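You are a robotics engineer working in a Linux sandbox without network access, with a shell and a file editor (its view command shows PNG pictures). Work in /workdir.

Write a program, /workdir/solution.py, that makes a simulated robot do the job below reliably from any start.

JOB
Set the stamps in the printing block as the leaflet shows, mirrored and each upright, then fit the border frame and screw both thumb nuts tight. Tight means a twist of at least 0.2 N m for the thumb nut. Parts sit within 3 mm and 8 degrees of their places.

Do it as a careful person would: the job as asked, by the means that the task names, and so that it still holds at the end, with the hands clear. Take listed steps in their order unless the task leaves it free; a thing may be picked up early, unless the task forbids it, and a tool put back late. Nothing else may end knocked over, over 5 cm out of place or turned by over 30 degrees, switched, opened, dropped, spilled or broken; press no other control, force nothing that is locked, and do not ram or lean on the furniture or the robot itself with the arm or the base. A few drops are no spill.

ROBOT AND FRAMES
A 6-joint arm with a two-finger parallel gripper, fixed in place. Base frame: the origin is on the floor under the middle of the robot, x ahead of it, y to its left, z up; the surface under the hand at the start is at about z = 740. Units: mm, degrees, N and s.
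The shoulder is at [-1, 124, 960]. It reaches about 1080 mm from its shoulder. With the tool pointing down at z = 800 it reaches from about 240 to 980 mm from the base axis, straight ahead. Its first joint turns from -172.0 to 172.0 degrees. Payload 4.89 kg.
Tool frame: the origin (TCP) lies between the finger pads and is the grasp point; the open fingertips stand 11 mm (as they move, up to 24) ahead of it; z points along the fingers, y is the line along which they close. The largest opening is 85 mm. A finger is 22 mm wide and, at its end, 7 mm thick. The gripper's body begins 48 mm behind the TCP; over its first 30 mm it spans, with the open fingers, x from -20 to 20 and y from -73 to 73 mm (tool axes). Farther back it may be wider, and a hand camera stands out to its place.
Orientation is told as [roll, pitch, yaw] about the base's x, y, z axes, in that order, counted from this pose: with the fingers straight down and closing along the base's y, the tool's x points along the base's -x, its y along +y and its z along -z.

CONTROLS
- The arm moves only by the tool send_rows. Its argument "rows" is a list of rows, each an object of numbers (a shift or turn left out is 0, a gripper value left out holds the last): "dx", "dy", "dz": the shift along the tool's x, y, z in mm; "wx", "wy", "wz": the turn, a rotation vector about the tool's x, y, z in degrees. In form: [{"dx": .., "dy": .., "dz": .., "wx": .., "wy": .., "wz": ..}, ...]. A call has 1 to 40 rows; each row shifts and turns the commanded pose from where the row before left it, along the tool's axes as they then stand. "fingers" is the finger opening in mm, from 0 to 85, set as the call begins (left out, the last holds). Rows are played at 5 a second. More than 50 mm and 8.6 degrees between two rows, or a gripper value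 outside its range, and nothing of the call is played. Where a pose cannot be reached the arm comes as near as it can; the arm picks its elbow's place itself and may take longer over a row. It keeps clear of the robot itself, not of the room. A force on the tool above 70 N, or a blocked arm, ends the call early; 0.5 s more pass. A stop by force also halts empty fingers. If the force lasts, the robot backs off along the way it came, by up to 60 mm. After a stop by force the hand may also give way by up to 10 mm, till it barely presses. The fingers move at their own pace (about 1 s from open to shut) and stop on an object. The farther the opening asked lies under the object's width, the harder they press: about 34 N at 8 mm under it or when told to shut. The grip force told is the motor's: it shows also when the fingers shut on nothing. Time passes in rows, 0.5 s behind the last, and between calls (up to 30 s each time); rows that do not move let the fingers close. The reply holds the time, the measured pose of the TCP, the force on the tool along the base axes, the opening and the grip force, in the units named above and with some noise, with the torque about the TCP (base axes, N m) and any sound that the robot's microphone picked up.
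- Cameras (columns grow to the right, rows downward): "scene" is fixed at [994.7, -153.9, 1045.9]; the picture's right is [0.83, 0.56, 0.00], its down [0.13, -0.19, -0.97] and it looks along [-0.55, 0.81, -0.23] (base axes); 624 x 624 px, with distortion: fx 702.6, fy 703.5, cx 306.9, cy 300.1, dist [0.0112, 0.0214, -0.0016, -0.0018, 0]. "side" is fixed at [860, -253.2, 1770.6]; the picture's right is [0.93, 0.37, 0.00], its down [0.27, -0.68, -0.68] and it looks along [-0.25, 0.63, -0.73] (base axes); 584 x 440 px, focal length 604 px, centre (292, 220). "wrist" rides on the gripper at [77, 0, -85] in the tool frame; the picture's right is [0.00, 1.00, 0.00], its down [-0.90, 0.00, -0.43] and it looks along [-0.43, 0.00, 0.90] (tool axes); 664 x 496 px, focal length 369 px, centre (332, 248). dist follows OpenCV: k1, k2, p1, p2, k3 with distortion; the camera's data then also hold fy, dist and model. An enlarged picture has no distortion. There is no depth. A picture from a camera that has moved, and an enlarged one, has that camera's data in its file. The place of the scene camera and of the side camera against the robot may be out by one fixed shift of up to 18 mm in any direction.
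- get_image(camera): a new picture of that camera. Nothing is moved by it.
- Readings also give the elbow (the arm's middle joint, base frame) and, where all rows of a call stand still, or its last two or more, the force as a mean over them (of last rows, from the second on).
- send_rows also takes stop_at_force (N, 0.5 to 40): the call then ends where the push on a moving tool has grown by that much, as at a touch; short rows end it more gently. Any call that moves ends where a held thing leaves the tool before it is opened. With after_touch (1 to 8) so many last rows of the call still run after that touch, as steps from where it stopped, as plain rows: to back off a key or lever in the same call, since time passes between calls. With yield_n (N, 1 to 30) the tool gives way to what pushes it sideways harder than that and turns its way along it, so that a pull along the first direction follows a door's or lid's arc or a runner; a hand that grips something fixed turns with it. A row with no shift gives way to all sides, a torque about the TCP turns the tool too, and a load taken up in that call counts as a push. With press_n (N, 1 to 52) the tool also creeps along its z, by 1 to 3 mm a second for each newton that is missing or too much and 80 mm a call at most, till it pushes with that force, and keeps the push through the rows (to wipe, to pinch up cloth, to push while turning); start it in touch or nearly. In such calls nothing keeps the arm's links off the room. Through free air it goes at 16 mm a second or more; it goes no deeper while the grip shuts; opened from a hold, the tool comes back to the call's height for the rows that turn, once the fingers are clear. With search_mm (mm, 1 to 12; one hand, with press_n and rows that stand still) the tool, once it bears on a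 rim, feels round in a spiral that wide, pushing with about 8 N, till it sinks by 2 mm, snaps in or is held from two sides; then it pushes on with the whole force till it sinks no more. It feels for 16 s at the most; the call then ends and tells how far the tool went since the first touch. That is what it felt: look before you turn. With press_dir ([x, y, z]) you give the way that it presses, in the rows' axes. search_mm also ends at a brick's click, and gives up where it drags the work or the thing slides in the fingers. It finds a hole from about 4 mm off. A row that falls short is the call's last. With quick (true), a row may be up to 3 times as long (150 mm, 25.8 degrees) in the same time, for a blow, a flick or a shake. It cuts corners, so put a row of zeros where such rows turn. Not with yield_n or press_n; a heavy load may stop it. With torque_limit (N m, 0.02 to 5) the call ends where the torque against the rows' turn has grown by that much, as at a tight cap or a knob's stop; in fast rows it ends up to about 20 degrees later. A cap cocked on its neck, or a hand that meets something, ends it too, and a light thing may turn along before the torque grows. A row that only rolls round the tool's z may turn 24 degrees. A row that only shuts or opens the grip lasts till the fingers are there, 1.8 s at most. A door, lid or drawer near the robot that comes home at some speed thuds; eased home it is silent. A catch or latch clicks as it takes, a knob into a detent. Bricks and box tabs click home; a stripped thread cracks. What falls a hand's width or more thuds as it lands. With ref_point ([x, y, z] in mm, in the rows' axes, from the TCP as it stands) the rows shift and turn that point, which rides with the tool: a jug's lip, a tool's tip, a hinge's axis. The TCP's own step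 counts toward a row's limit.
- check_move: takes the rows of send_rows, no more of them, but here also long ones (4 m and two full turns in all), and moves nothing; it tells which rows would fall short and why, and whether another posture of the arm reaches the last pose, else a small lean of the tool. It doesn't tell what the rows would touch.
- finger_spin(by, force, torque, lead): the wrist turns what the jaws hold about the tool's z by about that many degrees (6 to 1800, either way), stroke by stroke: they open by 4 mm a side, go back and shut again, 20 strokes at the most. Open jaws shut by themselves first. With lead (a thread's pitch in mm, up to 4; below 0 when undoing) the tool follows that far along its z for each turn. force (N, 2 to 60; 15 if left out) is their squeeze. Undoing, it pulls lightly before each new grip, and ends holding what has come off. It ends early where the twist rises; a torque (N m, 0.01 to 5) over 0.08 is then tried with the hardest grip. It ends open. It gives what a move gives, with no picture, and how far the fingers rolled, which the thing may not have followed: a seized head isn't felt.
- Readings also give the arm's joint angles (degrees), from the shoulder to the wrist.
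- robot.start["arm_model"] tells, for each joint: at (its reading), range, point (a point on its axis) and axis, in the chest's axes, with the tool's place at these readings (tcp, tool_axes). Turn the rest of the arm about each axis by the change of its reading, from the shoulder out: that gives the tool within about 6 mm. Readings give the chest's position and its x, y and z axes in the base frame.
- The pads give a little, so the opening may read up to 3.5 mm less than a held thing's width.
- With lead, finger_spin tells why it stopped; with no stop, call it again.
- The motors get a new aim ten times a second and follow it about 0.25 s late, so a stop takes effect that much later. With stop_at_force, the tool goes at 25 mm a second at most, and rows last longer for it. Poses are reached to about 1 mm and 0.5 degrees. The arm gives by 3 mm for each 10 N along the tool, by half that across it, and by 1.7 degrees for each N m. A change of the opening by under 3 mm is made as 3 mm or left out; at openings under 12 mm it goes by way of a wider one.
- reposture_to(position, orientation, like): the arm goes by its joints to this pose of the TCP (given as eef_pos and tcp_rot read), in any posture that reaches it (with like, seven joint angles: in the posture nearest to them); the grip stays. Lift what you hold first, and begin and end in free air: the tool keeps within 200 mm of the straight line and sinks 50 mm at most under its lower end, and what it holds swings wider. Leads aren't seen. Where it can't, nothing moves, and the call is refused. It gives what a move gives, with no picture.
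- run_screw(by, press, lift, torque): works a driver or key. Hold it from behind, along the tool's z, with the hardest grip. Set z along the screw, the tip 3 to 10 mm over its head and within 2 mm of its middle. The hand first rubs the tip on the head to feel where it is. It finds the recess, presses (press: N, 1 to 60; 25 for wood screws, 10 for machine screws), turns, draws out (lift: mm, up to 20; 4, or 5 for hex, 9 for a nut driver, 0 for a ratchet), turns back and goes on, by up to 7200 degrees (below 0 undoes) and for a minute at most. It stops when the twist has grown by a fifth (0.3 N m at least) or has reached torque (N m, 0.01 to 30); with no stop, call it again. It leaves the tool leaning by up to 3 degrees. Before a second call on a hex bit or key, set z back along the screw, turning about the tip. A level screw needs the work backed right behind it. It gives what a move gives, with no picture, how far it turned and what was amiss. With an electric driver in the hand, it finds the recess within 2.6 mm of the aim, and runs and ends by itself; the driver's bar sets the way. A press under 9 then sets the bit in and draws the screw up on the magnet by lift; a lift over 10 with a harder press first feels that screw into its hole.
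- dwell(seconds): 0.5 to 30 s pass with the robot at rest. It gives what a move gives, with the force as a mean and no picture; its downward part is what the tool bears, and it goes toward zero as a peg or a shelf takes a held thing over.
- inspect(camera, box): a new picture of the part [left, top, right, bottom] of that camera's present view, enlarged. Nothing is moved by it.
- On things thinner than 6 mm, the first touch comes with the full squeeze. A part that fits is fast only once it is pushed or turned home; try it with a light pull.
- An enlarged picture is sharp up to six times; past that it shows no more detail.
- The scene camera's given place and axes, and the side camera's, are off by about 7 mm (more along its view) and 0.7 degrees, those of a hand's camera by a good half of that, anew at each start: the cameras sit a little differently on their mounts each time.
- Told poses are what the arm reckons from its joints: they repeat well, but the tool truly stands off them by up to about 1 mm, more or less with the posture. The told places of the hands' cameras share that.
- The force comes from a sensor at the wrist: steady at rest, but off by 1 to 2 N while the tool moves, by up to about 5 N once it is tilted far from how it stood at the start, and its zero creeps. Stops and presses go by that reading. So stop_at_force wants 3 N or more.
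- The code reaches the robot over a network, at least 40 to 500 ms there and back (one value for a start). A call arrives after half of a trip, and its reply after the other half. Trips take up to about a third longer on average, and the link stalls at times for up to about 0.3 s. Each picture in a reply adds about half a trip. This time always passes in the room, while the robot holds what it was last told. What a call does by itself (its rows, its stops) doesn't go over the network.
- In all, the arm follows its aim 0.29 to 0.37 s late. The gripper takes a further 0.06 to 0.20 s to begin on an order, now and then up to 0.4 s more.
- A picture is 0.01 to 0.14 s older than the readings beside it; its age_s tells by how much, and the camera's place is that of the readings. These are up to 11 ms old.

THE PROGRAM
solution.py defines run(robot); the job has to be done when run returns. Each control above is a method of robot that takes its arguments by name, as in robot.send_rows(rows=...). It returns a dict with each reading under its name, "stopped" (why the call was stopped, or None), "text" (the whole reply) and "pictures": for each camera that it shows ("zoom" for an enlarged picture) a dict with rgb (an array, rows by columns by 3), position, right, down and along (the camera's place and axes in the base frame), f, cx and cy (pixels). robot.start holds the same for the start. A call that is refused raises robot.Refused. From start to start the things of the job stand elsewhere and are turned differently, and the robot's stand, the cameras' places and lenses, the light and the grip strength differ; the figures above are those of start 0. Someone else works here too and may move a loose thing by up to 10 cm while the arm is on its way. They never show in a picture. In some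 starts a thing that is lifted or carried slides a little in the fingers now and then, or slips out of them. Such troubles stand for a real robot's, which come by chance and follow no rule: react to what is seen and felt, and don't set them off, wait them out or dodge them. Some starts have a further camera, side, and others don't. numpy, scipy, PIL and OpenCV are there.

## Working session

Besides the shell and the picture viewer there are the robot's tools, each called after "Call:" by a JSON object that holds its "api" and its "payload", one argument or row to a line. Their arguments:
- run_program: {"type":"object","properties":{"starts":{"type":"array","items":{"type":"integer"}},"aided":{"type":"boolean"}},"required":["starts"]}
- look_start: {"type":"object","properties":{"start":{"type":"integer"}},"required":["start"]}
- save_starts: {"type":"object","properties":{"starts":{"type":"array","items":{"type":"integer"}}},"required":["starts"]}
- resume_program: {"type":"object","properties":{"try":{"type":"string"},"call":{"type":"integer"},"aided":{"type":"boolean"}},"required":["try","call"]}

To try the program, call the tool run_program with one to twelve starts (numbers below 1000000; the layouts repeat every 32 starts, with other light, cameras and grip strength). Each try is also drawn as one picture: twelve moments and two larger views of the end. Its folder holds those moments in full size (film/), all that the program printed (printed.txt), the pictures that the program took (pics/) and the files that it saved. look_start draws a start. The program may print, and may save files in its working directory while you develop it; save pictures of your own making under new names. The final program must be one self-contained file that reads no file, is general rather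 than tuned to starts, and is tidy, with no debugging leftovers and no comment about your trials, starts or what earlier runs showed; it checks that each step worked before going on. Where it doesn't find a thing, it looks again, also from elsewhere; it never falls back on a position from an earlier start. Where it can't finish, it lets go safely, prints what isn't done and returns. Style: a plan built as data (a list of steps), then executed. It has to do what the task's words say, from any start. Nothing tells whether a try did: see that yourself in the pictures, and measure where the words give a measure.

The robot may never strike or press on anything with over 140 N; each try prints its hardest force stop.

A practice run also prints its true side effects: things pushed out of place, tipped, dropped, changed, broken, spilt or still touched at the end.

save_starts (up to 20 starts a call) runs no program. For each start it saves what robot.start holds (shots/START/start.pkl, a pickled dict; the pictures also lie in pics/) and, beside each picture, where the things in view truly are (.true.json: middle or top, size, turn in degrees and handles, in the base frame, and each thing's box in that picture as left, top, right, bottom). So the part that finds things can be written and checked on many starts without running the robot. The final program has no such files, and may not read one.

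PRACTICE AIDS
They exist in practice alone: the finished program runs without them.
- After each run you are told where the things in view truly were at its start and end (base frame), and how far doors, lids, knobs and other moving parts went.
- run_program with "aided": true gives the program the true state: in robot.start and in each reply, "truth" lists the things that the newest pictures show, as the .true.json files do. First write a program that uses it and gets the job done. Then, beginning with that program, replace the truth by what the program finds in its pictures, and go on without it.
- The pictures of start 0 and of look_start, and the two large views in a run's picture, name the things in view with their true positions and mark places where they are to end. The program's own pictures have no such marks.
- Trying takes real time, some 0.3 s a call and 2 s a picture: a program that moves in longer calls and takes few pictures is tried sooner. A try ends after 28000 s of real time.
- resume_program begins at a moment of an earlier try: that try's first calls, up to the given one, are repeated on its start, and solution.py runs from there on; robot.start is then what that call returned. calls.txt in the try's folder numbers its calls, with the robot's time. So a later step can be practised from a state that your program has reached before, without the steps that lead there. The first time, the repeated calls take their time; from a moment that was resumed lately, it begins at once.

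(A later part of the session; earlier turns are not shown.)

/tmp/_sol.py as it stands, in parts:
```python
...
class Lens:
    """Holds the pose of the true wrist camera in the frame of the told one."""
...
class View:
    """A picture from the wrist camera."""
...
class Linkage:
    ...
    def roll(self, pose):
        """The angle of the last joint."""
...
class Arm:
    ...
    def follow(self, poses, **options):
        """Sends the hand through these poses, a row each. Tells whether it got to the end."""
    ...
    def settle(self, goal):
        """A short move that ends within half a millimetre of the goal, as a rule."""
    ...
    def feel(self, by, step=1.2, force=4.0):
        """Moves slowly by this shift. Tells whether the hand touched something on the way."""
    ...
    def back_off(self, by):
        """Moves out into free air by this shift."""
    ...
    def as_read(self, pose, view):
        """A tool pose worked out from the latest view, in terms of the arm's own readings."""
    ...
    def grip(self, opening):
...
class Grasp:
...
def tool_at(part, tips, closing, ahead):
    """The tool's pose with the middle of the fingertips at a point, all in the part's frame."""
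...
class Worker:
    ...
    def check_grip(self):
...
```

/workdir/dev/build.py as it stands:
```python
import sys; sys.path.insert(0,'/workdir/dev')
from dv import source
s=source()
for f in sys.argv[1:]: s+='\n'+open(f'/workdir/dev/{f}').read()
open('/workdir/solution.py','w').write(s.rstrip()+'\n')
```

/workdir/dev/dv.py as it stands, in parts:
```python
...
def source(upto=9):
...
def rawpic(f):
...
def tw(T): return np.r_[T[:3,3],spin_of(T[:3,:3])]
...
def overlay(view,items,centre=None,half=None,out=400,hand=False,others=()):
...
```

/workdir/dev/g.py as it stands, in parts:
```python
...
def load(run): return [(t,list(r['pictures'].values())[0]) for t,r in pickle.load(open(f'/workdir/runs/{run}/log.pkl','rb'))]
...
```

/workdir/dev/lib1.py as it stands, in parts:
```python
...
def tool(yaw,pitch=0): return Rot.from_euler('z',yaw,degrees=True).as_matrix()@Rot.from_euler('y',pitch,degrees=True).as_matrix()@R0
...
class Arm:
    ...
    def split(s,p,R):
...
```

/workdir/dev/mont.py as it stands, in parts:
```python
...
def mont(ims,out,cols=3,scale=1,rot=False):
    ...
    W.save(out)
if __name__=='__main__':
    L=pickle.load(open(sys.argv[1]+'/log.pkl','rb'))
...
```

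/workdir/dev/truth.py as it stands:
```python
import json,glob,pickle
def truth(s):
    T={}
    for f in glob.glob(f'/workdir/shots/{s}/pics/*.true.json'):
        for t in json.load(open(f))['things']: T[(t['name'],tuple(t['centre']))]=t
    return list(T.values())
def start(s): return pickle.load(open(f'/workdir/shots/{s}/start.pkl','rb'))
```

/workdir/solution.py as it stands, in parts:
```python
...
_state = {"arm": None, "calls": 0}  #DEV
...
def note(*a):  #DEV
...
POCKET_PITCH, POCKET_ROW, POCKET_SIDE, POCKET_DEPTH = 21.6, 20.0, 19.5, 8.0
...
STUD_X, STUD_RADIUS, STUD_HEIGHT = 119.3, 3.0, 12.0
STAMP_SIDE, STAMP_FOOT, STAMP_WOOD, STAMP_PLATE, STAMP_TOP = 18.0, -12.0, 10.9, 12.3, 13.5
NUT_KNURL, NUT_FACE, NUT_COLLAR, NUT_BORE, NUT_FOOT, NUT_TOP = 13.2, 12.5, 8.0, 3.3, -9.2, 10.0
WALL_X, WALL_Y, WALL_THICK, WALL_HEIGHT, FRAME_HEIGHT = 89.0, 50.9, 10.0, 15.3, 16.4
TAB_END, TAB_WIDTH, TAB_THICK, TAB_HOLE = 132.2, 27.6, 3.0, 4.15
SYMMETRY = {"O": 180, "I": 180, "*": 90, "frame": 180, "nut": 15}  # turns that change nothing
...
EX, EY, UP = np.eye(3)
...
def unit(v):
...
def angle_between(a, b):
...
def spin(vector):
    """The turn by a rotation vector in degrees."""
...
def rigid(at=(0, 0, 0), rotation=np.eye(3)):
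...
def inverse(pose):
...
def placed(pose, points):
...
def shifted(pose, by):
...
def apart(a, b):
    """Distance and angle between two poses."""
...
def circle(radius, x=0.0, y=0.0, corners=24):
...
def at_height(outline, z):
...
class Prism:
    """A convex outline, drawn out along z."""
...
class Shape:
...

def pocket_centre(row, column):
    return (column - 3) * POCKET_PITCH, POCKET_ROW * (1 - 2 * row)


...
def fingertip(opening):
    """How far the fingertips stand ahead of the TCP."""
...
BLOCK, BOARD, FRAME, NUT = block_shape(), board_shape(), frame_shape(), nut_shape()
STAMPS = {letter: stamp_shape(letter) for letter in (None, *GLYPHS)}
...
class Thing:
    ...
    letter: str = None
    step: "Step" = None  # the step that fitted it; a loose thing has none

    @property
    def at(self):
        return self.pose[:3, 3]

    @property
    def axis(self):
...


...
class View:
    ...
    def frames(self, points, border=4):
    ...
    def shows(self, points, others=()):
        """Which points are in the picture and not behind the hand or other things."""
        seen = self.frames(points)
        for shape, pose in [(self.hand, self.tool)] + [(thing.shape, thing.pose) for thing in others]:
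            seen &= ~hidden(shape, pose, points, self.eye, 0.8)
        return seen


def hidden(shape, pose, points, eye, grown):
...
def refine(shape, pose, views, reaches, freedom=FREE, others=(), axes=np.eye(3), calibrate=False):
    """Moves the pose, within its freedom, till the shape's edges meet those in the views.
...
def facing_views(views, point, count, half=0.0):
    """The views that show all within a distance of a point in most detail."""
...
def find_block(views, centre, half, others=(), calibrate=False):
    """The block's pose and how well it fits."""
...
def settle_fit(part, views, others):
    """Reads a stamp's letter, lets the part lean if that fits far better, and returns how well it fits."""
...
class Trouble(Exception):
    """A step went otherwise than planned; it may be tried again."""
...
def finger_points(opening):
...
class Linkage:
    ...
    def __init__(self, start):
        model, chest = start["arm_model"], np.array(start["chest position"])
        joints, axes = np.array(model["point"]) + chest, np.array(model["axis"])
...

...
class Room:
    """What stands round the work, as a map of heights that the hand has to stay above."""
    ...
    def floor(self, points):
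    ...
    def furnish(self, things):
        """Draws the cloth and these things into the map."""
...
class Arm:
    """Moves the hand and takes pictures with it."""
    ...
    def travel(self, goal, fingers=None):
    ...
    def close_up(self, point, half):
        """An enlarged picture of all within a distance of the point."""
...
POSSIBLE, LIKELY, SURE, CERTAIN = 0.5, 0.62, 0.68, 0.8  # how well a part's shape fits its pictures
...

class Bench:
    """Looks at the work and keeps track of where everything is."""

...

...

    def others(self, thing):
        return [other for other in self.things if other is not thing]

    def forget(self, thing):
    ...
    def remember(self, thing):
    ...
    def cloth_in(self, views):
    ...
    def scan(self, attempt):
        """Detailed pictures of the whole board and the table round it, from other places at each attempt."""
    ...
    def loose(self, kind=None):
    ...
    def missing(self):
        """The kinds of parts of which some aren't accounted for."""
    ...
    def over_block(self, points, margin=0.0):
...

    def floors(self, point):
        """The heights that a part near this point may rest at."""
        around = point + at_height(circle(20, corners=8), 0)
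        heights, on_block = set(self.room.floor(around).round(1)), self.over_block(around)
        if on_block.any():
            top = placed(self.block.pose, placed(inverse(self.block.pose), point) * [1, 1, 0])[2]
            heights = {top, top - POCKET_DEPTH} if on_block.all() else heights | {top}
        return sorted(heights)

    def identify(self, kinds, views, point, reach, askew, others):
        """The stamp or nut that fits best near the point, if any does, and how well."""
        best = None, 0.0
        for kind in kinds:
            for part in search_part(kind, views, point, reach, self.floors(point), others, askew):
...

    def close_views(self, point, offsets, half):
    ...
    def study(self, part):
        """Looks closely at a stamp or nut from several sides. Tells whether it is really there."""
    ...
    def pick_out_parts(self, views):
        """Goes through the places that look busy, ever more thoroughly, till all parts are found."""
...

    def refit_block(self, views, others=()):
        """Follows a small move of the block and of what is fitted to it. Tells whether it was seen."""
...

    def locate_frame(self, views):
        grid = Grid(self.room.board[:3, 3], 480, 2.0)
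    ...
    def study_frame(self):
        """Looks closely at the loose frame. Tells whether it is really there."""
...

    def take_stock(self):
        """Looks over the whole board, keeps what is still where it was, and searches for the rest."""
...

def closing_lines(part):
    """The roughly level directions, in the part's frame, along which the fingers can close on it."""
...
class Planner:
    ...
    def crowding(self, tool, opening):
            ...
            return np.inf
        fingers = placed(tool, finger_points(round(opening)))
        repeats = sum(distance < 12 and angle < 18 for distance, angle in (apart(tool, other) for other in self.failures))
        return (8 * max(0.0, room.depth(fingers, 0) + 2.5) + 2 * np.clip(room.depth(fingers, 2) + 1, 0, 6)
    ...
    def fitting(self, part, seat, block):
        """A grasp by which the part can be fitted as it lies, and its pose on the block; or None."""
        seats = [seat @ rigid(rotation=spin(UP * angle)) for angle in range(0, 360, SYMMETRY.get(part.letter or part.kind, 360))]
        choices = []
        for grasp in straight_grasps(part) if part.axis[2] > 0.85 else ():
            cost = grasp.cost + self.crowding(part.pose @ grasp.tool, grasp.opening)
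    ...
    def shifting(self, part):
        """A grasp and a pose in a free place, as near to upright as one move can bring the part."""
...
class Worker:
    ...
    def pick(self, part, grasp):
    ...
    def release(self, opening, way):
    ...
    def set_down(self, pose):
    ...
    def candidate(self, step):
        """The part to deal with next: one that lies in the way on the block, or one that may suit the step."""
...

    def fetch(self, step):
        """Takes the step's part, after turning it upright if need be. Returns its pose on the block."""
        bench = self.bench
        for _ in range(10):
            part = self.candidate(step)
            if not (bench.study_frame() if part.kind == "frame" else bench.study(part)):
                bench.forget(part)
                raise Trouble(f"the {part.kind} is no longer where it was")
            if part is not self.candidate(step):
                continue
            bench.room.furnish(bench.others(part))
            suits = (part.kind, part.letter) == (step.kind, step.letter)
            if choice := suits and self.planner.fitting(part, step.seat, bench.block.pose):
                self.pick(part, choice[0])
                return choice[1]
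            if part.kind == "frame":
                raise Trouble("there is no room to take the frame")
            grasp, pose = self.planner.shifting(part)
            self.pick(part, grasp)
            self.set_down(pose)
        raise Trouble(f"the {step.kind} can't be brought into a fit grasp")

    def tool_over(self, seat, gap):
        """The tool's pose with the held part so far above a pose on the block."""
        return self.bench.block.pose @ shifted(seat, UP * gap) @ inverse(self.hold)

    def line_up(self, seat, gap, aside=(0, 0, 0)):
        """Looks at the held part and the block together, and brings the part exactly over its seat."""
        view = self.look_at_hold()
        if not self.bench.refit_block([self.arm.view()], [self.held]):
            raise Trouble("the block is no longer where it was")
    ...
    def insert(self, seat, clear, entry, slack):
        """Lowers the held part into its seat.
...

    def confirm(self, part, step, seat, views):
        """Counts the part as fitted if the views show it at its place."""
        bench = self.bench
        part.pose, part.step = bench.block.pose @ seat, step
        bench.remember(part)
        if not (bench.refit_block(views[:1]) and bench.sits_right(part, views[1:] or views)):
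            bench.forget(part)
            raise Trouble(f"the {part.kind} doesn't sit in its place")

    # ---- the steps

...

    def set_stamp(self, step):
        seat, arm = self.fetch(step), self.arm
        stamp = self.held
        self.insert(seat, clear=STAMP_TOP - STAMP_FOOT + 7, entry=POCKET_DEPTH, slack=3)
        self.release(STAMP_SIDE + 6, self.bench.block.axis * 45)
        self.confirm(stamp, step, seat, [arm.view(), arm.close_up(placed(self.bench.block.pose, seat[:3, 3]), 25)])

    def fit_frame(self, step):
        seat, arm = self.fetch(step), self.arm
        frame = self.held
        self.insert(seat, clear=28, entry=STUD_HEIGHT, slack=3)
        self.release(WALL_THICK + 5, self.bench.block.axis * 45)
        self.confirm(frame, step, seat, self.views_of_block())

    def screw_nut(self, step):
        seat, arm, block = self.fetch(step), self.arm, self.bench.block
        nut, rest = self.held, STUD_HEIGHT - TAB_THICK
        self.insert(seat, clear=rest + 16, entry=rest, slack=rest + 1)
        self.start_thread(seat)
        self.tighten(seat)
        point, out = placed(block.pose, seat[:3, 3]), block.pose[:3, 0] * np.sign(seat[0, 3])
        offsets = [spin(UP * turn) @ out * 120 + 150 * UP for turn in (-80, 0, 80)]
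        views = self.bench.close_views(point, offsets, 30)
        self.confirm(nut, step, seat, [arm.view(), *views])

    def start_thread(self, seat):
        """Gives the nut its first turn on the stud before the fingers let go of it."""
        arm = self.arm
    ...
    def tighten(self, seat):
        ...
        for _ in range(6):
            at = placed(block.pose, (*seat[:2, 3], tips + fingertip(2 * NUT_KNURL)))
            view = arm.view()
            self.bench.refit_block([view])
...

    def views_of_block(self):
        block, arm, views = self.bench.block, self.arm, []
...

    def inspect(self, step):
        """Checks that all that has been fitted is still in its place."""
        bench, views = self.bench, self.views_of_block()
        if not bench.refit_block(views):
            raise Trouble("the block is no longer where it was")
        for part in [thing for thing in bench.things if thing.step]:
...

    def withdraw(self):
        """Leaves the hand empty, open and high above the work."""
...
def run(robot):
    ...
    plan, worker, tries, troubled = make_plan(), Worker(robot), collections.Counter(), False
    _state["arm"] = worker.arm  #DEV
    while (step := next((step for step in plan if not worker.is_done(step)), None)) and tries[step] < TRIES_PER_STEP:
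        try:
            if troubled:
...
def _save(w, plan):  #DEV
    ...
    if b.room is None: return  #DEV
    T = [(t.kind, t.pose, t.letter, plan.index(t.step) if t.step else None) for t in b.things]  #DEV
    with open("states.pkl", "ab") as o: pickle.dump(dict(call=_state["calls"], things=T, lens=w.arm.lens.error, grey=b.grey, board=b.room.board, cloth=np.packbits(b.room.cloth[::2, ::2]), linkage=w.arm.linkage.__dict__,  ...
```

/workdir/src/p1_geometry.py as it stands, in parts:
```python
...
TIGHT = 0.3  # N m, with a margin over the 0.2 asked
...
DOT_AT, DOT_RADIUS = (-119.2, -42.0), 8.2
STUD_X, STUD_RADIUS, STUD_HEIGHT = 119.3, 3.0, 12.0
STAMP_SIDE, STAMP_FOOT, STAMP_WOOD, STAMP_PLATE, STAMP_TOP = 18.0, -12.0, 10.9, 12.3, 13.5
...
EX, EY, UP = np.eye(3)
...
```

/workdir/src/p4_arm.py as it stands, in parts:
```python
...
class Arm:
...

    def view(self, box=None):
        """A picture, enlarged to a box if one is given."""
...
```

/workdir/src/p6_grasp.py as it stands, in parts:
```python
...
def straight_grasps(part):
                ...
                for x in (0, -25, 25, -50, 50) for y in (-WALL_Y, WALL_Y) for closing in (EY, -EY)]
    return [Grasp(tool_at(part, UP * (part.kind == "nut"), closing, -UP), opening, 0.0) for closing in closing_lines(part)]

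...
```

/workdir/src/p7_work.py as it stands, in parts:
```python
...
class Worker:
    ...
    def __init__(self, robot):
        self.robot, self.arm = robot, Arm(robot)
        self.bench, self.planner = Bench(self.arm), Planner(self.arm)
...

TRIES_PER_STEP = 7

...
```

View /workdir/pics/v.png

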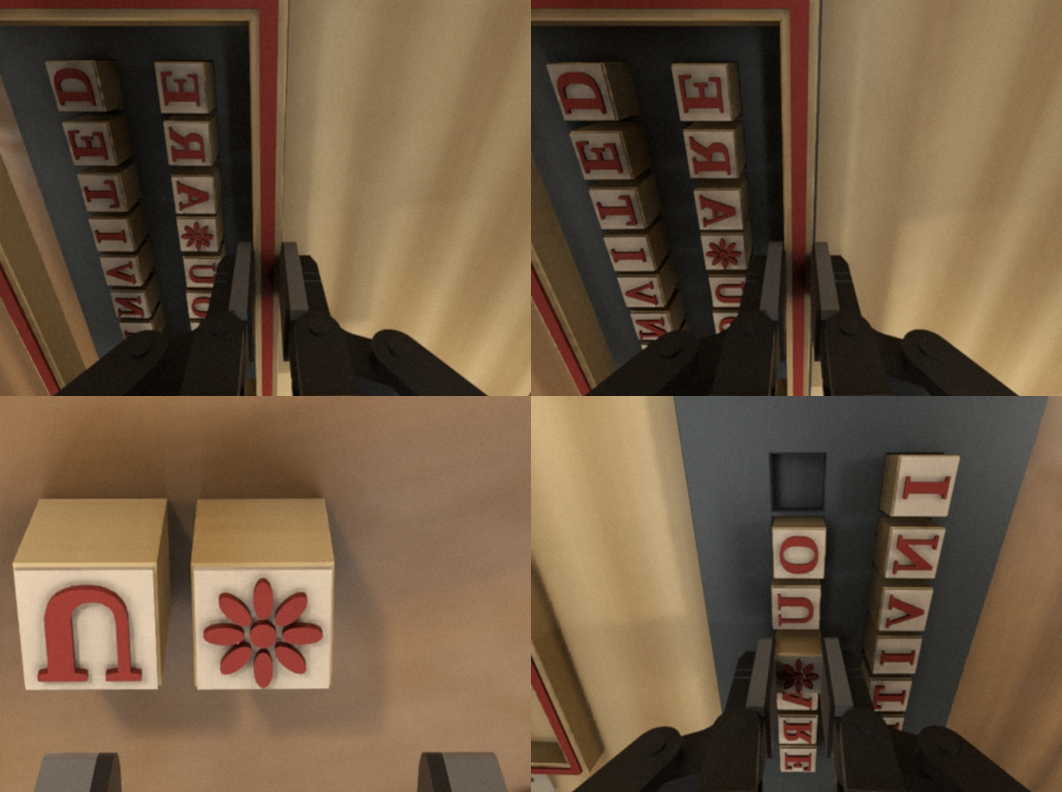

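```bash
cd /workdir && cat > dev/ed.py <<'EOF'
def sub(f,a,b,n=1):
    f='/workdir/src/'+[x for x in __import__('os').listdir('/workdir/src') if x.startswith(f)][0]
    s=open(f).read(); assert s.count(a)>=1,(f,a); open(f,'w').write(s.replace(a,b,n))
def between(f,a,b,new):
    f='/workdir/src/'+[x for x in __import__('os').listdir('/workdir/src') if x.startswith(f)][0]
    s=open(f).read(); i=s.index(a); j=s.index(b,i) if b else len(s); open(f,'w').write(s[:i]+new+s[j:])
EOF
cd dev && python3 - <<'EOF'
from ed import *
sub('p1','''    step: "Step" = None  # the step that fitted it; a loose thing has none
''','''    step: "Step" = None  # the step that fitted it; a loose thing has none
    seat: np.ndarray = None  # where it was fitted, in the block's frame
''')
sub('p1','''def pocket_centre''','''def assembly(members):
    """One shape out of (shape, pose) pairs that all stand upright."""
    solids, edges = [], []
    for shape, pose in members:
        for solid in shape.solids:
            low, high = placed(pose, solid.low), placed(pose, solid.high)
            solids.append(Prism(high[:, :2], low[:, 2].mean(), high[:, 2].mean()))
        points = shape.edges[::1 + 2 * (shape.radius < 30)].copy()
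        points["at"] = placed(pose, points["at"])
        for field in ("along", "faces"):
            points[field] = points[field] @ pose[:3, :3].T
        edges.append(points)
    return Shape(solids, edges)


def pocket_centre''')
sub('p2','''        seen = self.frames(points)
        for shape, pose in [(self.hand, self.tool)] + [(thing.shape, thing.pose) for thing in others]:
            seen &= ~hidden(shape, pose, points, self.eye, 0.8)
        return seen
''','''        seen, eye = self.frames(points), self.eye
        rays = unit(points - eye)
        for shape, pose in [(self.hand, self.tool)] + [(thing.shape, thing.pose) for thing in others]:
            ray = pose[:3, 3] - eye
            near = seen & (ray @ ray - (rays @ ray) ** 2 < (shape.radius + 2) ** 2)
            if near.any():
                seen[near] = ~hidden(shape, pose, points[near], eye, 0.8)
        return seen
''')
sub('p6','''        fingers = placed(tool, finger_points(round(opening)))
''','''        fingers = placed(tool, np.vstack([finger_points(round(opening)), finger_points(2)]))
''')
between('p5','    def floors(','    def identify','''    def floors(self, point):
        """The heights that a part near this point may rest at."""
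        around = point + at_height(circle(20, corners=8), 0)
        heights, on_block = set(self.room.floor(around)), self.over_block(around)
        if on_block.any():
            x, y, _ = placed(inverse(self.block.pose), point)
            levels = [0, -POCKET_DEPTH] + [STAMP_TOP - STAMP_FOOT - POCKET_DEPTH] * bool(self.fitted)
            if math.hypot(abs(x) - STUD_X, y) < 25:
                levels = [0, TAB_THICK, (TAB_THICK + STUD_HEIGHT) / 2, STUD_HEIGHT - 1]
            heights = (set() if on_block.all() else heights) | {placed(self.block.pose, (x, y, z))[2] for z in levels}
        return sorted(heights)

''')
sub('p5','''    def others(self''','''    @property
    def fitted(self):
        return [thing for thing in self.things if thing.step]

    def others(self''')
between('p5','    def refit_block','    def locate_frame','''    def refit_block(self, views, held=None):
        """Follows a small move of the block, by its own edges and by what is fitted to it. Tells whether it was seen."""
        members = [self.block, *self.fitted]
        shape = assembly([(thing.shape, inverse(self.block.pose) @ thing.pose) for thing in members])
        others = [thing for thing in (*self.things, held) if thing and thing not in members]
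        pose, share = refine(shape, self.block.pose, views, (5, 3, 2, 1.2, 0.8), (3, 3, 1, 0.6, 0.6, 2), others)
        note("block", share, tw(inverse(self.block.pose) @ pose))  #DEV
        if share > 0.45:
            self.move_block(pose)
        return share > 0.45

    def move_block(self, pose):
        move = pose @ inverse(self.block.pose)
        for thing in (self.block, *self.fitted):
            thing.pose = move @ thing.pose

    def sits_right(self, part, views):
        """Whether a fitted part shows at its seat."""
        seat, freedom = self.block.pose @ part.seat, (2, 2, 0.3 if len(views) < 3 else 2, 1, 1, 4)
        pose, share = refine(part.shape, seat, views, (3, 2, 1.5, 1), freedom, self.others(part), seat[:3, :3])
        note("sits", part.kind, part.letter, share, tw(inverse(seat) @ pose))  #DEV
        part.pose = pose
        return share > 0.45 and is_at(part, seat)

    def views_of_block(self):
        """A wide view of the block, and enlarged ones from three sides."""
        offsets = [self.block.pose[:3, :3] @ (x, y, 210) for x, y in ((-110, 0), (110, 0), (0, -70))]
        views = self.close_views(self.block.at, offsets, 95)
        return [self.arm.view(), *views]

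    def check_fitted(self):
        """Forgets the fitted parts that aren't at their seats. Tells whether all of them are."""
        views = self.views_of_block()
        if not self.refit_block(views):
            raise Trouble("the block is no longer where it was")
        astray = [part for part in self.fitted if not self.sits_right(part, views[1:])]
        for part in astray:
            self.forget(part)
        return not astray

''')
sub('p5','''class Bench:''','''def is_at(part, pose):
    """Whether the part has this pose, within the tolerance of the job and some to spare."""
    distance, angle = apart(part.pose, pose)
    return distance < 2.5 and (angle_between(part.axis, pose[:3, 2]) if part.kind == "nut" else angle) < 7


class Bench:''')
between('p5','    def take_stock',None,'''    def is_still_there(self, part, views):
        near, trial = facing_views(views, part.at, 5, 16), replace(part)
        share = settle_fit(trial, near, self.others(part)) if near else 0.0
        return (share > POSSIBLE and trial.letter in (part.letter, None)) or self.study(part)

    def take_stock(self):
        """Looks over the whole board, keeps what is still where it was, and searches for the rest."""
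        for _ in range(2):
            views = self.scan(self.scans)
            self.scans += 1
            self.room.cloth = self.cloth_in(self.overview + views)
            if not self.refit_block(facing_views(views, self.block.at, 6)):
                pose, share = find_block(views, self.block.at, 330)
                if share < 0.25:
                    raise Trouble("the block isn't to be seen")
                self.move_block(pose)
            if self.fitted:
                self.check_fitted()
            if self.frame not in self.fitted:
                self.locate_frame(views)
            self.room.furnish(self.things)
            for part in self.loose():
                if not self.is_still_there(part, views):
                    self.forget(part)
            self.pick_out_parts(views)
            self.room.furnish(self.things)
            if self.frame and not self.missing():
                return

''')
sub('p6','''def closing_lines''','''def seatings(part, seat):
    """The poses in which the part is equally right at its seat."""
    step = SYMMETRY.get(part.letter or part.kind, 360)
    return [seat @ rigid(rotation=spin(UP * angle)) for angle in range(0, 360, step)]


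def closing_lines''')
sub('p6','''        seats = [seat @ rigid(rotation=spin(UP * angle)) for angle in range(0, 360, SYMMETRY.get(part.letter or part.kind, 360))]
        choices = []
''','''        seats, choices = seatings(part, seat), []
''')
between('p7','    def fetch(','    def tool_over','''    def fetch(self, step):
        """Takes the step's part, after turning it upright if need be, unless it lies at its seat already.

        Returns the part and the pose that it is to have on the block.
        """
        bench = self.bench
        for _ in range(10):
            part = self.candidate(step)
            if not (bench.study_frame() if part.kind == "frame" else bench.study(part)):
                bench.forget(part)
                raise Trouble(f"the {part.kind} is no longer where it was")
            if part is not self.candidate(step):
                continue
            bench.room.furnish(bench.others(part))
            if (part.kind, part.letter) == (step.kind, step.letter):
                for seat, rise in itertools.product(seatings(part, step.seat), range(0, 10, 3) if part.kind == "nut" else [0]):
                    if is_at(part, bench.block.pose @ shifted(seat, UP * rise)):
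                        bench.forget(part)
                        return part, seat
                if choice := self.planner.fitting(part, step.seat, bench.block.pose):
                    self.pick(part, choice[0])
                    return part, choice[1]
            if part.kind == "frame":
                raise Trouble("there is no room to take the frame")
            grasp, pose = self.planner.shifting(part)
            self.pick(part, grasp)
            self.set_down(pose)
        raise Trouble(f"the {step.kind} can't be brought into a fit grasp")

''')
sub('p7','refit_block([self.arm.view()], [self.held])','refit_block([self.arm.view()], self.held)')
between('p7','    def confirm(','    # ---- the steps','''    def confirm(self, part, step, seat, views):
        """Counts the part as fitted if the views, a wide one first, show it at its seat."""
        bench = self.bench
        part.pose, part.seat = bench.block.pose @ seat, seat
        if not (bench.refit_block(views[:1], part) and bench.sits_right(part, views[1:])):
            raise Trouble(f"the {part.kind} doesn't sit in its place")
        part.step = step
        bench.remember(part)

''')
between('p7','    def set_stamp(','    def start_thread','''    def set_stamp(self, step):
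        (stamp, seat), block = self.fetch(step), self.bench.block
        if self.held:
            self.insert(seat, clear=STAMP_TOP - STAMP_FOOT + 7, entry=POCKET_DEPTH, slack=3)
            self.release(STAMP_SIDE + 6, block.axis * 45)
        self.confirm(stamp, step, seat, [self.arm.view(), self.arm.close_up(placed(block.pose, seat[:3, 3]), 25)])

    def fit_frame(self, step):
        frame, seat = self.fetch(step)
        if self.held:
            self.insert(seat, clear=28, entry=STUD_HEIGHT, slack=3)
            self.release(WALL_THICK + 5, self.bench.block.axis * 45)
        self.confirm(frame, step, seat, self.bench.views_of_block())

    def screw_nut(self, step):
        (nut, seat), arm, block = self.fetch(step), self.arm, self.bench.block
        point, rest = placed(block.pose, seat[:3, 3]), STUD_HEIGHT - TAB_THICK
        if self.held:
            self.insert(seat, clear=rest + 16, entry=rest, slack=rest + 1)
            self.start_thread()
        else:
            arm.travel(arm.linkage.pose(point + block.axis * 70, -block.axis, 0), fingers=2 * NUT_KNURL + 12)
        self.tighten(seat)
        offsets = [spin(UP * turn) @ block.pose[:3, 0] * seat[0, 3] + 150 * UP for turn in (-80, 0, 80)]
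        self.confirm(nut, step, seat, [arm.view(), *self.bench.close_views(point, offsets, 30)])

''')
sub('p7','def start_thread(self, seat):','def start_thread(self):')
between('p7','    def views_of_block','    def withdraw','''    def inspect(self, step):
        if not self.bench.check_fitted():
            raise Trouble("a part doesn't sit in its place")

''')
sub('p7','''            at = placed(block.pose, (*seat[:2, 3], tips + fingertip(2 * NUT_KNURL)))
            view = arm.view()''','''            view = arm.view()''')
sub('p7','(t.kind, t.pose, t.letter, plan.index(t.step) if t.step else None)','(t.kind, t.pose, t.letter, plan.index(t.step) if t.step else None, t.seat)')
sub('p7','''    _state["arm"] = worker.arm  #DEV
''','''    _state["arm"] = worker.arm  #DEV
    if "_restore" in globals(): _restore(worker, plan)  #DEV
''')
EOF
cat > resume.py <<'EOF'
# usage: resume.py RUN CALL -> solution.py that goes on from the state saved at that call (or the last before)
from dv import *
import base64,zlib
def states(run):
    o=open(f'/workdir/runs/{run}/states.pkl','rb'); L=[]
    while True:
        try: L.append(pickle.load(o))
        except EOFError: return L
if __name__=='__main__':
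    run,call=sys.argv[1],int(sys.argv[2]); k=[s for s in states(run) if s['call']<=call][-1]; print('state of call',k['call'])
    s0=start(int(run.split('start')[1])%32)
    k['start']={x:s0[x] for x in('arm_model','chest position')}
    extra='''
import pickle,zlib,base64
_K=pickle.loads(zlib.decompress(base64.b64decode(%r)))
_init=Arm.__init__
def _arm_init(s,robot):
    class R:
        start={**_K['start'],**{k:v for k,v in robot.start.items() if k not in _K['start']},'pictures':{'wrist':{'f':_K['focal'],'rgb':np.zeros((496,664,3))}}}
    _init(s,R); s.robot=robot; s.linkage.__dict__.update(_K['linkage'])
Arm.__init__=_arm_init
def _restore(w,plan):
    b=w.bench; w.arm.lens.error=_K['lens']; b.grey=_K['grey']; w.arm.room=b.room=Room(_K['board']); b.scans=1
    b.room.cloth=np.unpackbits(_K['cloth'])[:680*680].reshape(680,680).repeat(2,0).repeat(2,1)>0
    b.cloth_in=lambda v:b.room.cloth
    for kind,pose,letter,i,*seat in _K['things']:
        t=Thing(kind,{'block':BLOCK,'frame':FRAME,'nut':NUT}.get(kind) or STAMPS[letter],pose,letter,plan[i] if i else None)
        if kind=='block': b.block=t; continue
        if i: t.seat=min(seatings(t,plan[i].seat),key=lambda s:apart(b.block.pose@s,pose)[1])
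        if kind=='frame': b.frame=t
        else: b.parts.append(t)
    b.room.furnish(b.things); w.finished.add(plan[0])
    if b.frame and b.frame.step: w.finished.add(plan[15])
TRIES_PER_STEP=%d
'''%(base64.b64encode(zlib.compress(pickle.dumps(k))).decode(),int(sys.argv[3]) if len(sys.argv)>3 else 2)
    open('/workdir/solution.py','w').write(source()+extra)
EOF
grep -E "STEP (check|fit)" ../runs/014_start0/log.txt | head -2; python3 resume.py 014_start0 786
```

```text
1315s #777 STEP check the stamps
1323s #786 STEP fit the border frame
state of call 786
```

Call:
{"api": "resume_program", "payload": {
  "try": "014_start0",
  "call": 786,
  "aided": true
}}

```text
start 0: the program ran to its end; ended at 2215 s after 396 calls; force stops 0; side effects: none; picture: runs/015_start0/film.png
truly, at the start (base frame, mm): printing block middle [496.0, 525.0, 761.0], turned -45.0 degrees; letter y stamp middle [797.0, 312.0, 753.0], turned -46.0 degrees; letter o stamp middle [316.0, 612.0, 761.0], turned 84.0 degrees; letter u stamp middle [747.0, 287.0, 761.0], turned 134.0 degrees; flower stamp middle [377.0, 690.0, 761.0], turned 148.0 degrees; letter a stamp middle [471.0, 744.0, 761.0], turned -93.0 degrees; letter r stamp middle [687.0, 445.0, 761.0], turned -34.0 degrees; letter e stamp middle [616.0, 545.0, 761.0], turned 15.0 degrees; letter i stamp middle [853.0, 410.0, 761.0], turned 71.0 degrees; letter n stamp middle [708.0, 375.0, 761.0], turned 124.0 degrees; letter v stamp middle [382.0, 888.0, 761.0], turned -124.0 degrees; letter i stamp middle [312.0, 779.0, 761.0], turned 59.0 degrees; letter t stamp middle [224.0, 789.0, 749.0], turned -139.0 degrees; letter e stamp middle [262.0, 623.0, 749.0], turned 137.0 degrees; letter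 d stamp middle [749.0, 458.0, 761.0], turned 57.0 degrees; border frame middle [632.0, 669.0, 756.0], turned 133.0 degrees
truly, at the end (base frame, mm): printing block middle [496.0, 525.0, 761.0], turned -45.0 degrees; letter y stamp middle [555.0, 493.0, 767.0], turned -45.0 degrees; letter o stamp middle [540.0, 508.0, 767.0], turned -45.0 degrees; letter u stamp middle [526.0, 524.0, 767.0], turned -45.0 degrees; flower stamp middle [510.0, 539.0, 767.0], turned 135.0 degrees; letter a stamp middle [495.0, 554.0, 767.0], turned -45.0 degrees; letter r stamp middle [479.0, 570.0, 767.0], turned -46.0 degrees; letter e stamp middle [464.0, 585.0, 767.0], turned -45.0 degrees; letter i stamp middle [482.0, 510.0, 767.0], turned 135.0 degrees; letter n stamp middle [512.0, 480.0, 767.0], turned -46.0 degrees; letter v stamp middle [497.0, 495.0, 767.0], turned -45.0 degrees; letter i stamp middle [528.0, 465.0, 767.0], turned 135.0 degrees; letter t stamp middle [467.0, 526.0, 767.0], turned -45.0 degrees; letter e stamp middle [451.0, 541.0, 767.0], turned -45.0 degrees; letter d stamp middle [436.0, 556.0, 767.0], turned -46.0 degrees; border frame middle [496.0, 525.0, 771.0], turned -45.0 degrees
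fit the border frame: the frame doesn't go into its place
check the finished block: a part doesn't sit in its place
check the finished block: a part doesn't sit in its place
Not done: screw the left thumb nut tight; check the finished block
```

```bash
cd /workdir/runs/015_start0 && grep -v "sits stamp" log.txt | cut -c1-135 | sed -n '1,22p'; echo ...; grep -v "sits stamp" log.txt | grep -E "inserted|met|TROUBLE|STEP|started|sits|spin" | cut -c1-175 | sed -n '3,44p'; grep spin log.txt | sed -n 3p | cut -c1-700
```

```text
1324s #0 STEP check the stamps
1332s #7 block 0.57 [-0.6 -0.3 -0.4  1.1 -0.1 -0.1]
1332s #7 STEP fit the border frame
1340s #13 study frame 0.82 [632.9 669.7 748.5   0.1  -0.2 133.1]
1343s #15 hover frame None 0.76 [0.  0.2 0.1] 0.16
1359s #24 grip 10.00 34.30 [0.6, -0.7, 0.8] [-0.4 -0.1 -0.6 -0.4  0.2 -0. ]
1364s #27 hold frame None 0.92 [-0.6 -0.4  0.4] [0.3 0.2 0. ] 10.00
1364s #28 block 0.69 [ 0.2 -0.  -0.3 -0.   0.1  0.1]
1364s #28 line up 28 [ 0.5  0.8 -1.3 -0.5 -0.2 -0.2]
1368s #31   settled [-0.2 -0.   0.1 -0.   0.4  0.3]
1370s #33 hold frame None 0.92 [-0.7 -0.1  0.3] [ 0.2  0.  -0. ] 10.00
1370s #34 block 0.70 [-0.3  0.2  0.1  0.   0.2  0. ]
1370s #34 line up 15.00 [ 1.3 -0.3 -0.1 -0.2  0.1  0.3]
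1376s #38   settled [-0.5 -0.8 -0.1 -0.2  0.1  0.3]
1378s #39 inserted 11.00 [-0.2, -0.4, 0.3] stopped in row 6: the force on the tool changed by as much as was asked; the commanded pose 
1379s #41 hold frame None 0.94 [-0.8 -0.1 -0.1] [ 0.8  0.1 -0.1] 10.00
1379s #42 block 0.70 [ 0.2 -0.3  0.4 -0.2 -0.3 -0. ]
1379s #42 line up 28 [ 0.5 -0.2 -0.6 -0.8  0.4  0.4]
1384s #45   settled [ 0.4 -0.1 -0.1 -0.3  0.  -0.1]
1386s #47 hold frame None 0.92 [-1.  -0.1  0.2] [0.2 0.2 0. ] 10.00
1386s #48 block 0.72 [ 0.2  0.1 -0.3  0.1  0.1 -0. ]
1386s #48 line up 15.00 [ 0.7  0.3 -0.8 -0.3 -0.2 -0.1]
...
1378s #39 inserted 11.00 [-0.2, -0.4, 0.3] stopped in row 6: the force on the tool changed by as much as was asked; the commanded pose now lies on the row's line, as far along
1390s #50 inserted 10.80 [-0.5, -0.7, 0.9] stopped in row 7: the force on the tool changed by as much as was asked; the commanded pose now lies on the row's line, as far along
1405s #63 inserted 9.00 [-0.3, -0.6, 0.8] stopped in row 8: the force on the tool changed by as much as was asked; the commanded pose now lies on the row's line, as far along 
1419s #76 inserted 9.10 [0.0, -0.8, 0.5] stopped in row 8: the force on the tool changed by as much as was asked; the commanded pose now lies on the row's line, as far along a
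1430s #86 inserted 9.60 [-0.3, -0.1, 0.9] stopped in row 8: the force on the tool changed by as much as was asked; the commanded pose now lies on the row's line, as far along 
1447s #100 inserted 8.60 [0.6, -0.9, 0.1] stopped in row 9: the force on the tool changed by as much as was asked; the commanded pose now lies on the row's line, as far along 
1450s #104 TROUBLE the frame doesn't go into its place
1525s #162 STEP fit the border frame
1577s #188 inserted -0.10 [0.1, -1.0, 1.6] None
1588s #197 sits frame None 0.83 [ 0.5 -0.   0.6  0.4  0.1  0.1]
1588s #197 STEP screw the left thumb nut tight
1636s #224 inserted 6.20 [-0.4, -0.9, 0.8] stopped in row 7: the force on the tool changed by as much as was asked; the commanded pose now lies on the row's line, as far along
1644s #225 started 34 None [-2.2, -3.3, -1.9] [-0.1, 0.11, -0.01] 26.30 159.20
1710s #229 spin None 890.00 39.20 [0.06, -0.06, -0.03] 149.49 e: [-0.22, -0.51, 0.85]
1774s #232 spin None 900.00 39.20 [0.03, 0.05, -0.02] 149.57 ce: [0.26, -0.19, -0.21]
1805s #238 spin the twist at the wrist rose to the torque asked for 105.00 39.60 [0.11, -0.06, -0.03] 33.70 39.6
1815s #246 sits nut None 0.88 [-0.2  0.4  2.   0.   0.4  0.4]
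1815s #246 STEP screw the right thumb nut tight
1864s #277 inserted 9.10 [-2.6, -2.4, -0.7] stopped in row 5: the force on the tool changed by as much as was asked; the commanded pose now lies on the row's line, as far alon
1872s #278 started 35 None [-0.6, -0.3, -5.5] [0.06, -0.04, 0.01] 26.60 159.83
1940s #283 spin None 890.00 40.70 [0.12, -0.01, -0.02] 149.94 e: [-0.57, -1.14, 0.13]
2010s #289 spin None 900.00 40.70 [0.14, -0.13, -0.01] 149.98 e: [-0.73, -1.03, 0.03]
2051s #294 spin the twist at the wrist rose to the torque asked for 305.00 40.30 [0.05, -0.04, -0.03] 52.16 40.3
2062s #302 sits nut None 0.89 [-0.1  0.3  0.3 -0.5 -0.6  0.5]
2062s #302 STEP check the finished block
2070s #309 sits frame None 0.83 [0.4 0.1 0.5 0.3 0.1 0. ]
2070s #309 sits nut None 0.00 [ 0.  0.  0.  0.  0. -0.]
2070s #309 sits nut None 0.67 [-0.6 -0.3 -0.7  0.   0.7 -0.9]
2070s #309 TROUBLE a part doesn't sit in its place
2125s #361 sits frame None 0.82 [0.5 0.1 0.5 0.3 0.1 0. ]
2125s #361 sits nut None 0.63 [ 0.1 -0.3 -0.2 -0.1  0.4 -0.1]
2162s #367 STEP screw the left thumb nut tight
2193s #380 spin the twist at the wrist rose to the torque asked for 0.00 39.20 [0.1, 0.03, -0.02] 4.03 h: 39.2
2204s #388 sits nut None 0.88 [ 0.6 -0.3  0.6  0.1 -0.5  0.1]
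2204s #388 STEP check the finished block
2211s #395 sits frame None 0.84 [ 0.4  0.   0.3 -0.   0.1  0. ]
2211s #395 sits nut None 0.64 [-0.1 -0.  -0.5 -0.2  0.3 -0.1]
2211s #395 sits nut None 0.00 [ 0. -0.  0. -0. -0.  0.]
2211s #395 TROUBLE a part doesn't sit in its place
1805s #238 spin the twist at the wrist rose to the torque asked for 105.00 39.60 [0.11, -0.06, -0.03] 33.70 39.6
```

```bash
cd /workdir/dev && cat > rl.py <<'EOF'
from resume import *
def picmap(run):
    d=f'/workdir/runs/{run}'; calls=[l.split() for l in open(d+'/calls.txt')]
    pc=[int(c[0]) for c in calls if len(c)>3 and c[3] in('get_image','inspect')]
    fs=sorted([f for f in glob.glob(d+'/pics/*.png') if not f.split('/')[-1].startswith('000_')],key=lambda f:int(f.split('/')[-1].split('_')[0]))
    n=min(len(pc),len(fs)); return dict(zip(pc[-n:],fs[-n:]))
class Run:
    def __init__(s,run):
        s.M=picmap(run); s.S=states(run); s.lens=Lens(); s.lens.error=s.S[-1]['lens']
    def view(s,c,opening=85): return View(rawpic(s.M[c]),s.lens,opening)
    def things(s,c):
        k=[x for x in s.S if x['call']<=c][-1]
        return [Thing(t[0],{'block':BLOCK,'frame':FRAME,'nut':NUT}.get(t[0]) or STAMPS[t[2]],t[1],t[2],t[3],t[4] if len(t)>4 else None) for t in k['things']]
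    def show(s,cs,cols=3,scale=.6): mont([rawpic(s.M[c])['rgb'] for c in cs],'/workdir/pics/v.png',cols,scale)
EOF
head -3 ../runs/015_start0/calls.txt; tail -1 ../runs/015_start0/calls.txt; sed -n '/#162 STEP/,/#188/p' ../runs/015_start0/log.txt | cut -c1-110; python3 - <<'EOF'
from rl import *
R=Run('015_start0'); o=min(R.M)-2; print(sorted(R.M)[:16])
o=786 if min(R.M)>700 or len(R.M)>400 else 0
ims=[]
for c in (27,33,47):
    v=R.view(c+o,10); axes=v.tool[:3,:3]
    for wall in(-WALL_Y,WALL_Y):
        g=tool_at(Thing('frame',FRAME,None),np.array([0,wall,5.]),EY,-UP); E=v.tool@inverse(g)
        pose,sh=refine(FRAME,E,[v],(3,2,1.5,1,1),(3,.5,1,1,5,1),axes=axes)
        if sh>.6:
            P=pose
            for i in range(6):
                if i in(0,2,5): print(c,i,round(sh,2),axes.T@(P-E)[:3,3],axes.T@spin_of(P[:3,:3]@E[:3,:3].T))
                P,sh=refine(FRAME,P,[v],(3,2,1.5,1,1),(3,.5,1,1,5,1),axes=axes)
            ims.append(overlay(v,[(FRAME,pose)]))
mont(ims[:2],'/workdir/pics/v.png',2,1)
EOF
```

```text
1 2.1 s send_rows
2 5.0 s send_rows
3 5.2 s get_image
1182 2214.4 s send_rows
1525s #162 STEP fit the border frame
1535s #168 study frame 0.82 [632.8 671.2 748.7  -0.3  -0.3 133.5]
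1543s #170 hover frame None 0.80 [0.5 0.7 0.1] 0.18
1554s #175 grip 10.00 33.60 [-0.4, -0.7, 0.7] [ 0.1  0.2 -0.4  0.1 -0.2  0.3]
1564s #178 hold frame None 0.94 [ 0.4 -0.4  0.2] [0.9 0.1 0.1] 10.00
1564s #179 block 0.69 [-0.1  0.1  0.1 -0.1  0.1 -0. ]
1564s #179 line up 28 [ 0.2 -1.3 -1.4 -0.8 -0.   0.2]
1565s #180   settled [ 0.  -0.4  0.2 -0.2  0.1  0.3]
1567s #182 hold frame None 0.94 [ 0.1 -0.1  0.4] [0.4 0.1 0. ] 10.00
1567s #183 block 0.73 [ 0.2  0.2 -0.3  0.2  0.   0.1]
1567s #183 line up 15.00 [ 0.  -0.7 -1.  -0.9  0.   0.1]
1573s #187   settled [-0.3  0.2 -0.1 -0.3  0.1  0. ]
1577s #188 inserted -0.10 [0.1, -1.0, 1.6] None
[786, 788, 790, 792, 793, 795, 797, 799, 801, 813, 814, 819, 820, 827, 828, 833]
27 0 0.78 [-0.87 -0.54  0.08] [0.77 0.03 0.05]
27 2 0.79 [-0.69 -0.76  0.84] [1.84 0.2  0.02]
27 5 0.79 [-0.52 -1.02  1.79] [ 3.19  0.37 -0.02]
33 0 0.81 [ 0.82 -0.53  0.12] [ 0.74  0.08 -0.01]
33 2 0.81 [ 0.97 -0.73  0.79] [ 1.65  0.18 -0.03]
33 5 0.82 [ 1.16 -0.97  1.66] [ 2.91  0.31 -0.06]
47 0 0.78 [-1.71 -0.53 -0.26] [ 0.86  0.22 -0.03]
47 2 0.78 [-1.6  -0.72  0.33] [ 1.71  0.41 -0.05]
47 5 0.8 [-1.43 -0.98  1.29] [ 3.06  0.59 -0.09]
```

View /workdir/pics/v.png

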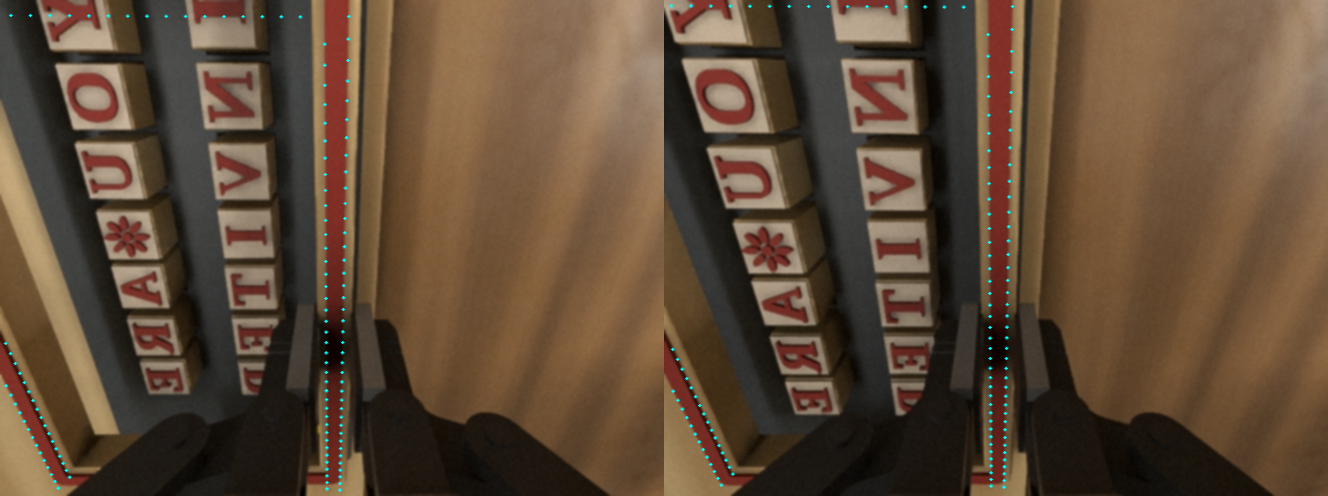

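```bash
cd /workdir/dev && python3 - <<'EOF'
from ed import *
between('p6','''    if part.kind == "frame":
        return [Grasp''','''    return [Grasp(tool_at(part, UP''','''    if part.kind == "frame":  # on a long wall, so that the camera is over a short one
        return [Grasp(tool_at(part, np.array([-x * closing[1], y, 5.0]), closing, -UP), opening, x / 3)
                for x in (14, 30, 50) for y in (-WALL_Y, WALL_Y) for closing in (EY, -EY)]
''')
between('p5','    def views_of_block','    def check_fitted','''    def views_of_block(self):
        """A wide view of the block, and enlarged ones of its ends and its middle."""
        views, axes = [], self.block.pose[:3, :3]
        for x, y in ((-55, 40), (55, 40), (0, -80)):
            views += self.close_views(placed(self.block.pose, (x, 0, 0)), [axes @ (-x, y, 210)], 95)
        return [self.arm.view(), *views]

''')
sub('p5','''        seat, freedom = self.block.pose @ part.seat, (2, 2, 0.3 if len(views) < 3 else 2, 1, 1, 4)
''','''        seat = self.block.pose @ part.seat
        freedom = (2, 2, 2 if len(facing_views(views, seat[:3, 3], 3)) == 3 else 0.3, 1, 1, 4)
''')
sub('p7','bench.refit_block(views[:1], part)','bench.refit_block(views, part)')
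between('p7','    def screw_nut(','    def inspect','''    def screw_nut(self, step):
        (nut, seat), arm, block = self.fetch(step), self.arm, self.bench.block
        point = placed(block.pose, seat[:3, 3])
        if self.held:
            self.start_thread(seat)
        else:
            arm.travel(arm.linkage.pose(point + block.axis * 70, -block.axis, 0), fingers=2 * NUT_KNURL + 12)
        self.tighten(seat)
        offsets = [spin(UP * turn) @ block.pose[:3, 0] * seat[0, 3] + 150 * UP for turn in (-80, 0, 80)]
        self.confirm(nut, step, seat, [arm.view(), *self.bench.close_views(point, offsets, 45)])

    def turn_nut(self, by, pitch):
        """Turns the held nut clockwise about its own axis, sinking by the pitch for each turn."""
        arm = self.arm
        axis = rigid(placed(arm.pose, self.hold[:3, 3]), self.bench.block.pose[:3, :3])
        angles = np.linspace(0, by, 2 + int(abs(by) / 8))[1:]
        arm.follow([axis @ rigid(UP * -pitch * angle / 360, spin(UP * -angle)) @ inverse(axis) @ arm.aim
                    for angle in angles], torque_limit=TIGHT)
        self.check_grip()

    def start_thread(self, seat):
        """Sets the nut on its stud and lets go of it only after a first turn, once it resists a light pull."""
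        arm, block, rest = self.arm, self.bench.block, STUD_HEIGHT - TAB_THICK
        for _ in range(3):
            self.insert(seat, clear=rest + 16, entry=rest, slack=rest + 1.5)
            turn = min(320, 160 - arm.linkage.roll(arm.pose))
            self.turn_nut(turn, THREAD_PITCH)
            note("started", turn, arm.reading["stopped"], arm.reading["force"], arm.opening)  #DEV
            if arm.feel(block.axis * 3.5, step=0.6, force=3):
                note("caught", arm.reading["force"])  #DEV
                arm.grip(2 * NUT_KNURL + 9)
                self.held, arm.load = None, np.zeros((0, 3))
                return
            note("not caught", arm.reading["force"])  #DEV
            self.turn_nut(-turn, THREAD_PITCH)
            arm.back_off(block.axis * 15)
        raise Trouble("the nut doesn't catch the thread")

    def tighten(self, seat):
        """Turns the nut on, with the fingertips just above the frame, till it holds the torque twice running."""
        arm, block, stops = self.arm, self.bench.block, 0
        for _ in range(8):
            view = arm.view()
            self.bench.refit_block([view])
            at = placed(block.pose, (*seat[:2, 3], FRAME_HEIGHT + 1.2 + fingertip(2 * NUT_KNURL)))
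            arm.settle(arm.as_read(rigid(at, swing(view.tool[:3, 2], -block.axis) @ view.tool[:3, :3]), view))
            arm.spin_fingers(by=900, force=20, torque=TIGHT, lead=0.2)
            note("spin", arm.reading["stopped"], arm.reading.get("fingers rolled"), arm.opening, arm.reading["moment"], arm.linkage.roll(arm.pose))  #DEV
            if abs(arm.opening - 2 * NUT_KNURL - 13) > 6:
                raise Trouble("the nut isn't between the fingers")
            stops = stops + 1 if "torque asked" in (arm.reading["stopped"] or "") else 0
            if stops == 2:
                return arm.back_off(block.axis * 45)
        raise Trouble("the nut doesn't get tight")

''')
sub('p4','''    def view(self''','''    def spin_fingers(self, **options):
        self.reading = self.robot.finger_spin(**options)
        self.aim = self.pose

    def view(self''')
sub('p1','STUD_X, STUD_RADIUS, STUD_HEIGHT = 119.3, 3.0, 12.0','STUD_X, STUD_RADIUS, STUD_HEIGHT, THREAD_PITCH = 119.3, 3.0, 12.0, 1.25')
sub('p7','self.robot, self.arm = robot, Arm(robot)','self.arm = Arm(robot)')
sub('p7','TRIES_PER_STEP = 7','TRIES_PER_STEP = 3')
EOF
cat > sm.py <<'EOF'
# short summary of run logs
import sys,glob,re
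import numpy as np
for d in sorted(glob.glob(f'/workdir/runs/{sys.argv[1]}*'),key=lambda x:int(x.split('start')[1])):
    try: L=[l.split() for l in open(d+'/log.txt')]
    except OSError: print(d,'no log'); continue
    g=lambda k:[l for l in L if len(l)>3 and l[2]==k]
    def mn(k,i):
        v=[float(l[i]) for l in g(k) if re.fullmatch(r'-?[\d.]+',l[i])]; return min(v) if v else None
    ins=[float(l[3]) for l in g('inserted')]
    first=[l for l in L if l[2]=='STEP']
    print(d.split('/')[-1],L[-1][0],L[-1][1],'cpu',L[-1][-1][:4],'survey',first[1][0] if len(first)>1 else '-','| min hover',mn('hover',5),'hold',mn('hold',5),'block',mn('block',3),'sits',mn('sits',5),'| ins>3',[x for x in ins if x>3],'met',len(g('met')),'shifts',len(g('shift')),'notcaught',len(g('not')),'spin',[l[-6].split('.')[0] for l in g('spin')])
    for l in g('TROUBLE'): print('    ',' '.join(l[:2]+l[3:])[:110])
EOF
cd .. && python3 dev/build.py
```

```text
(no output)
```

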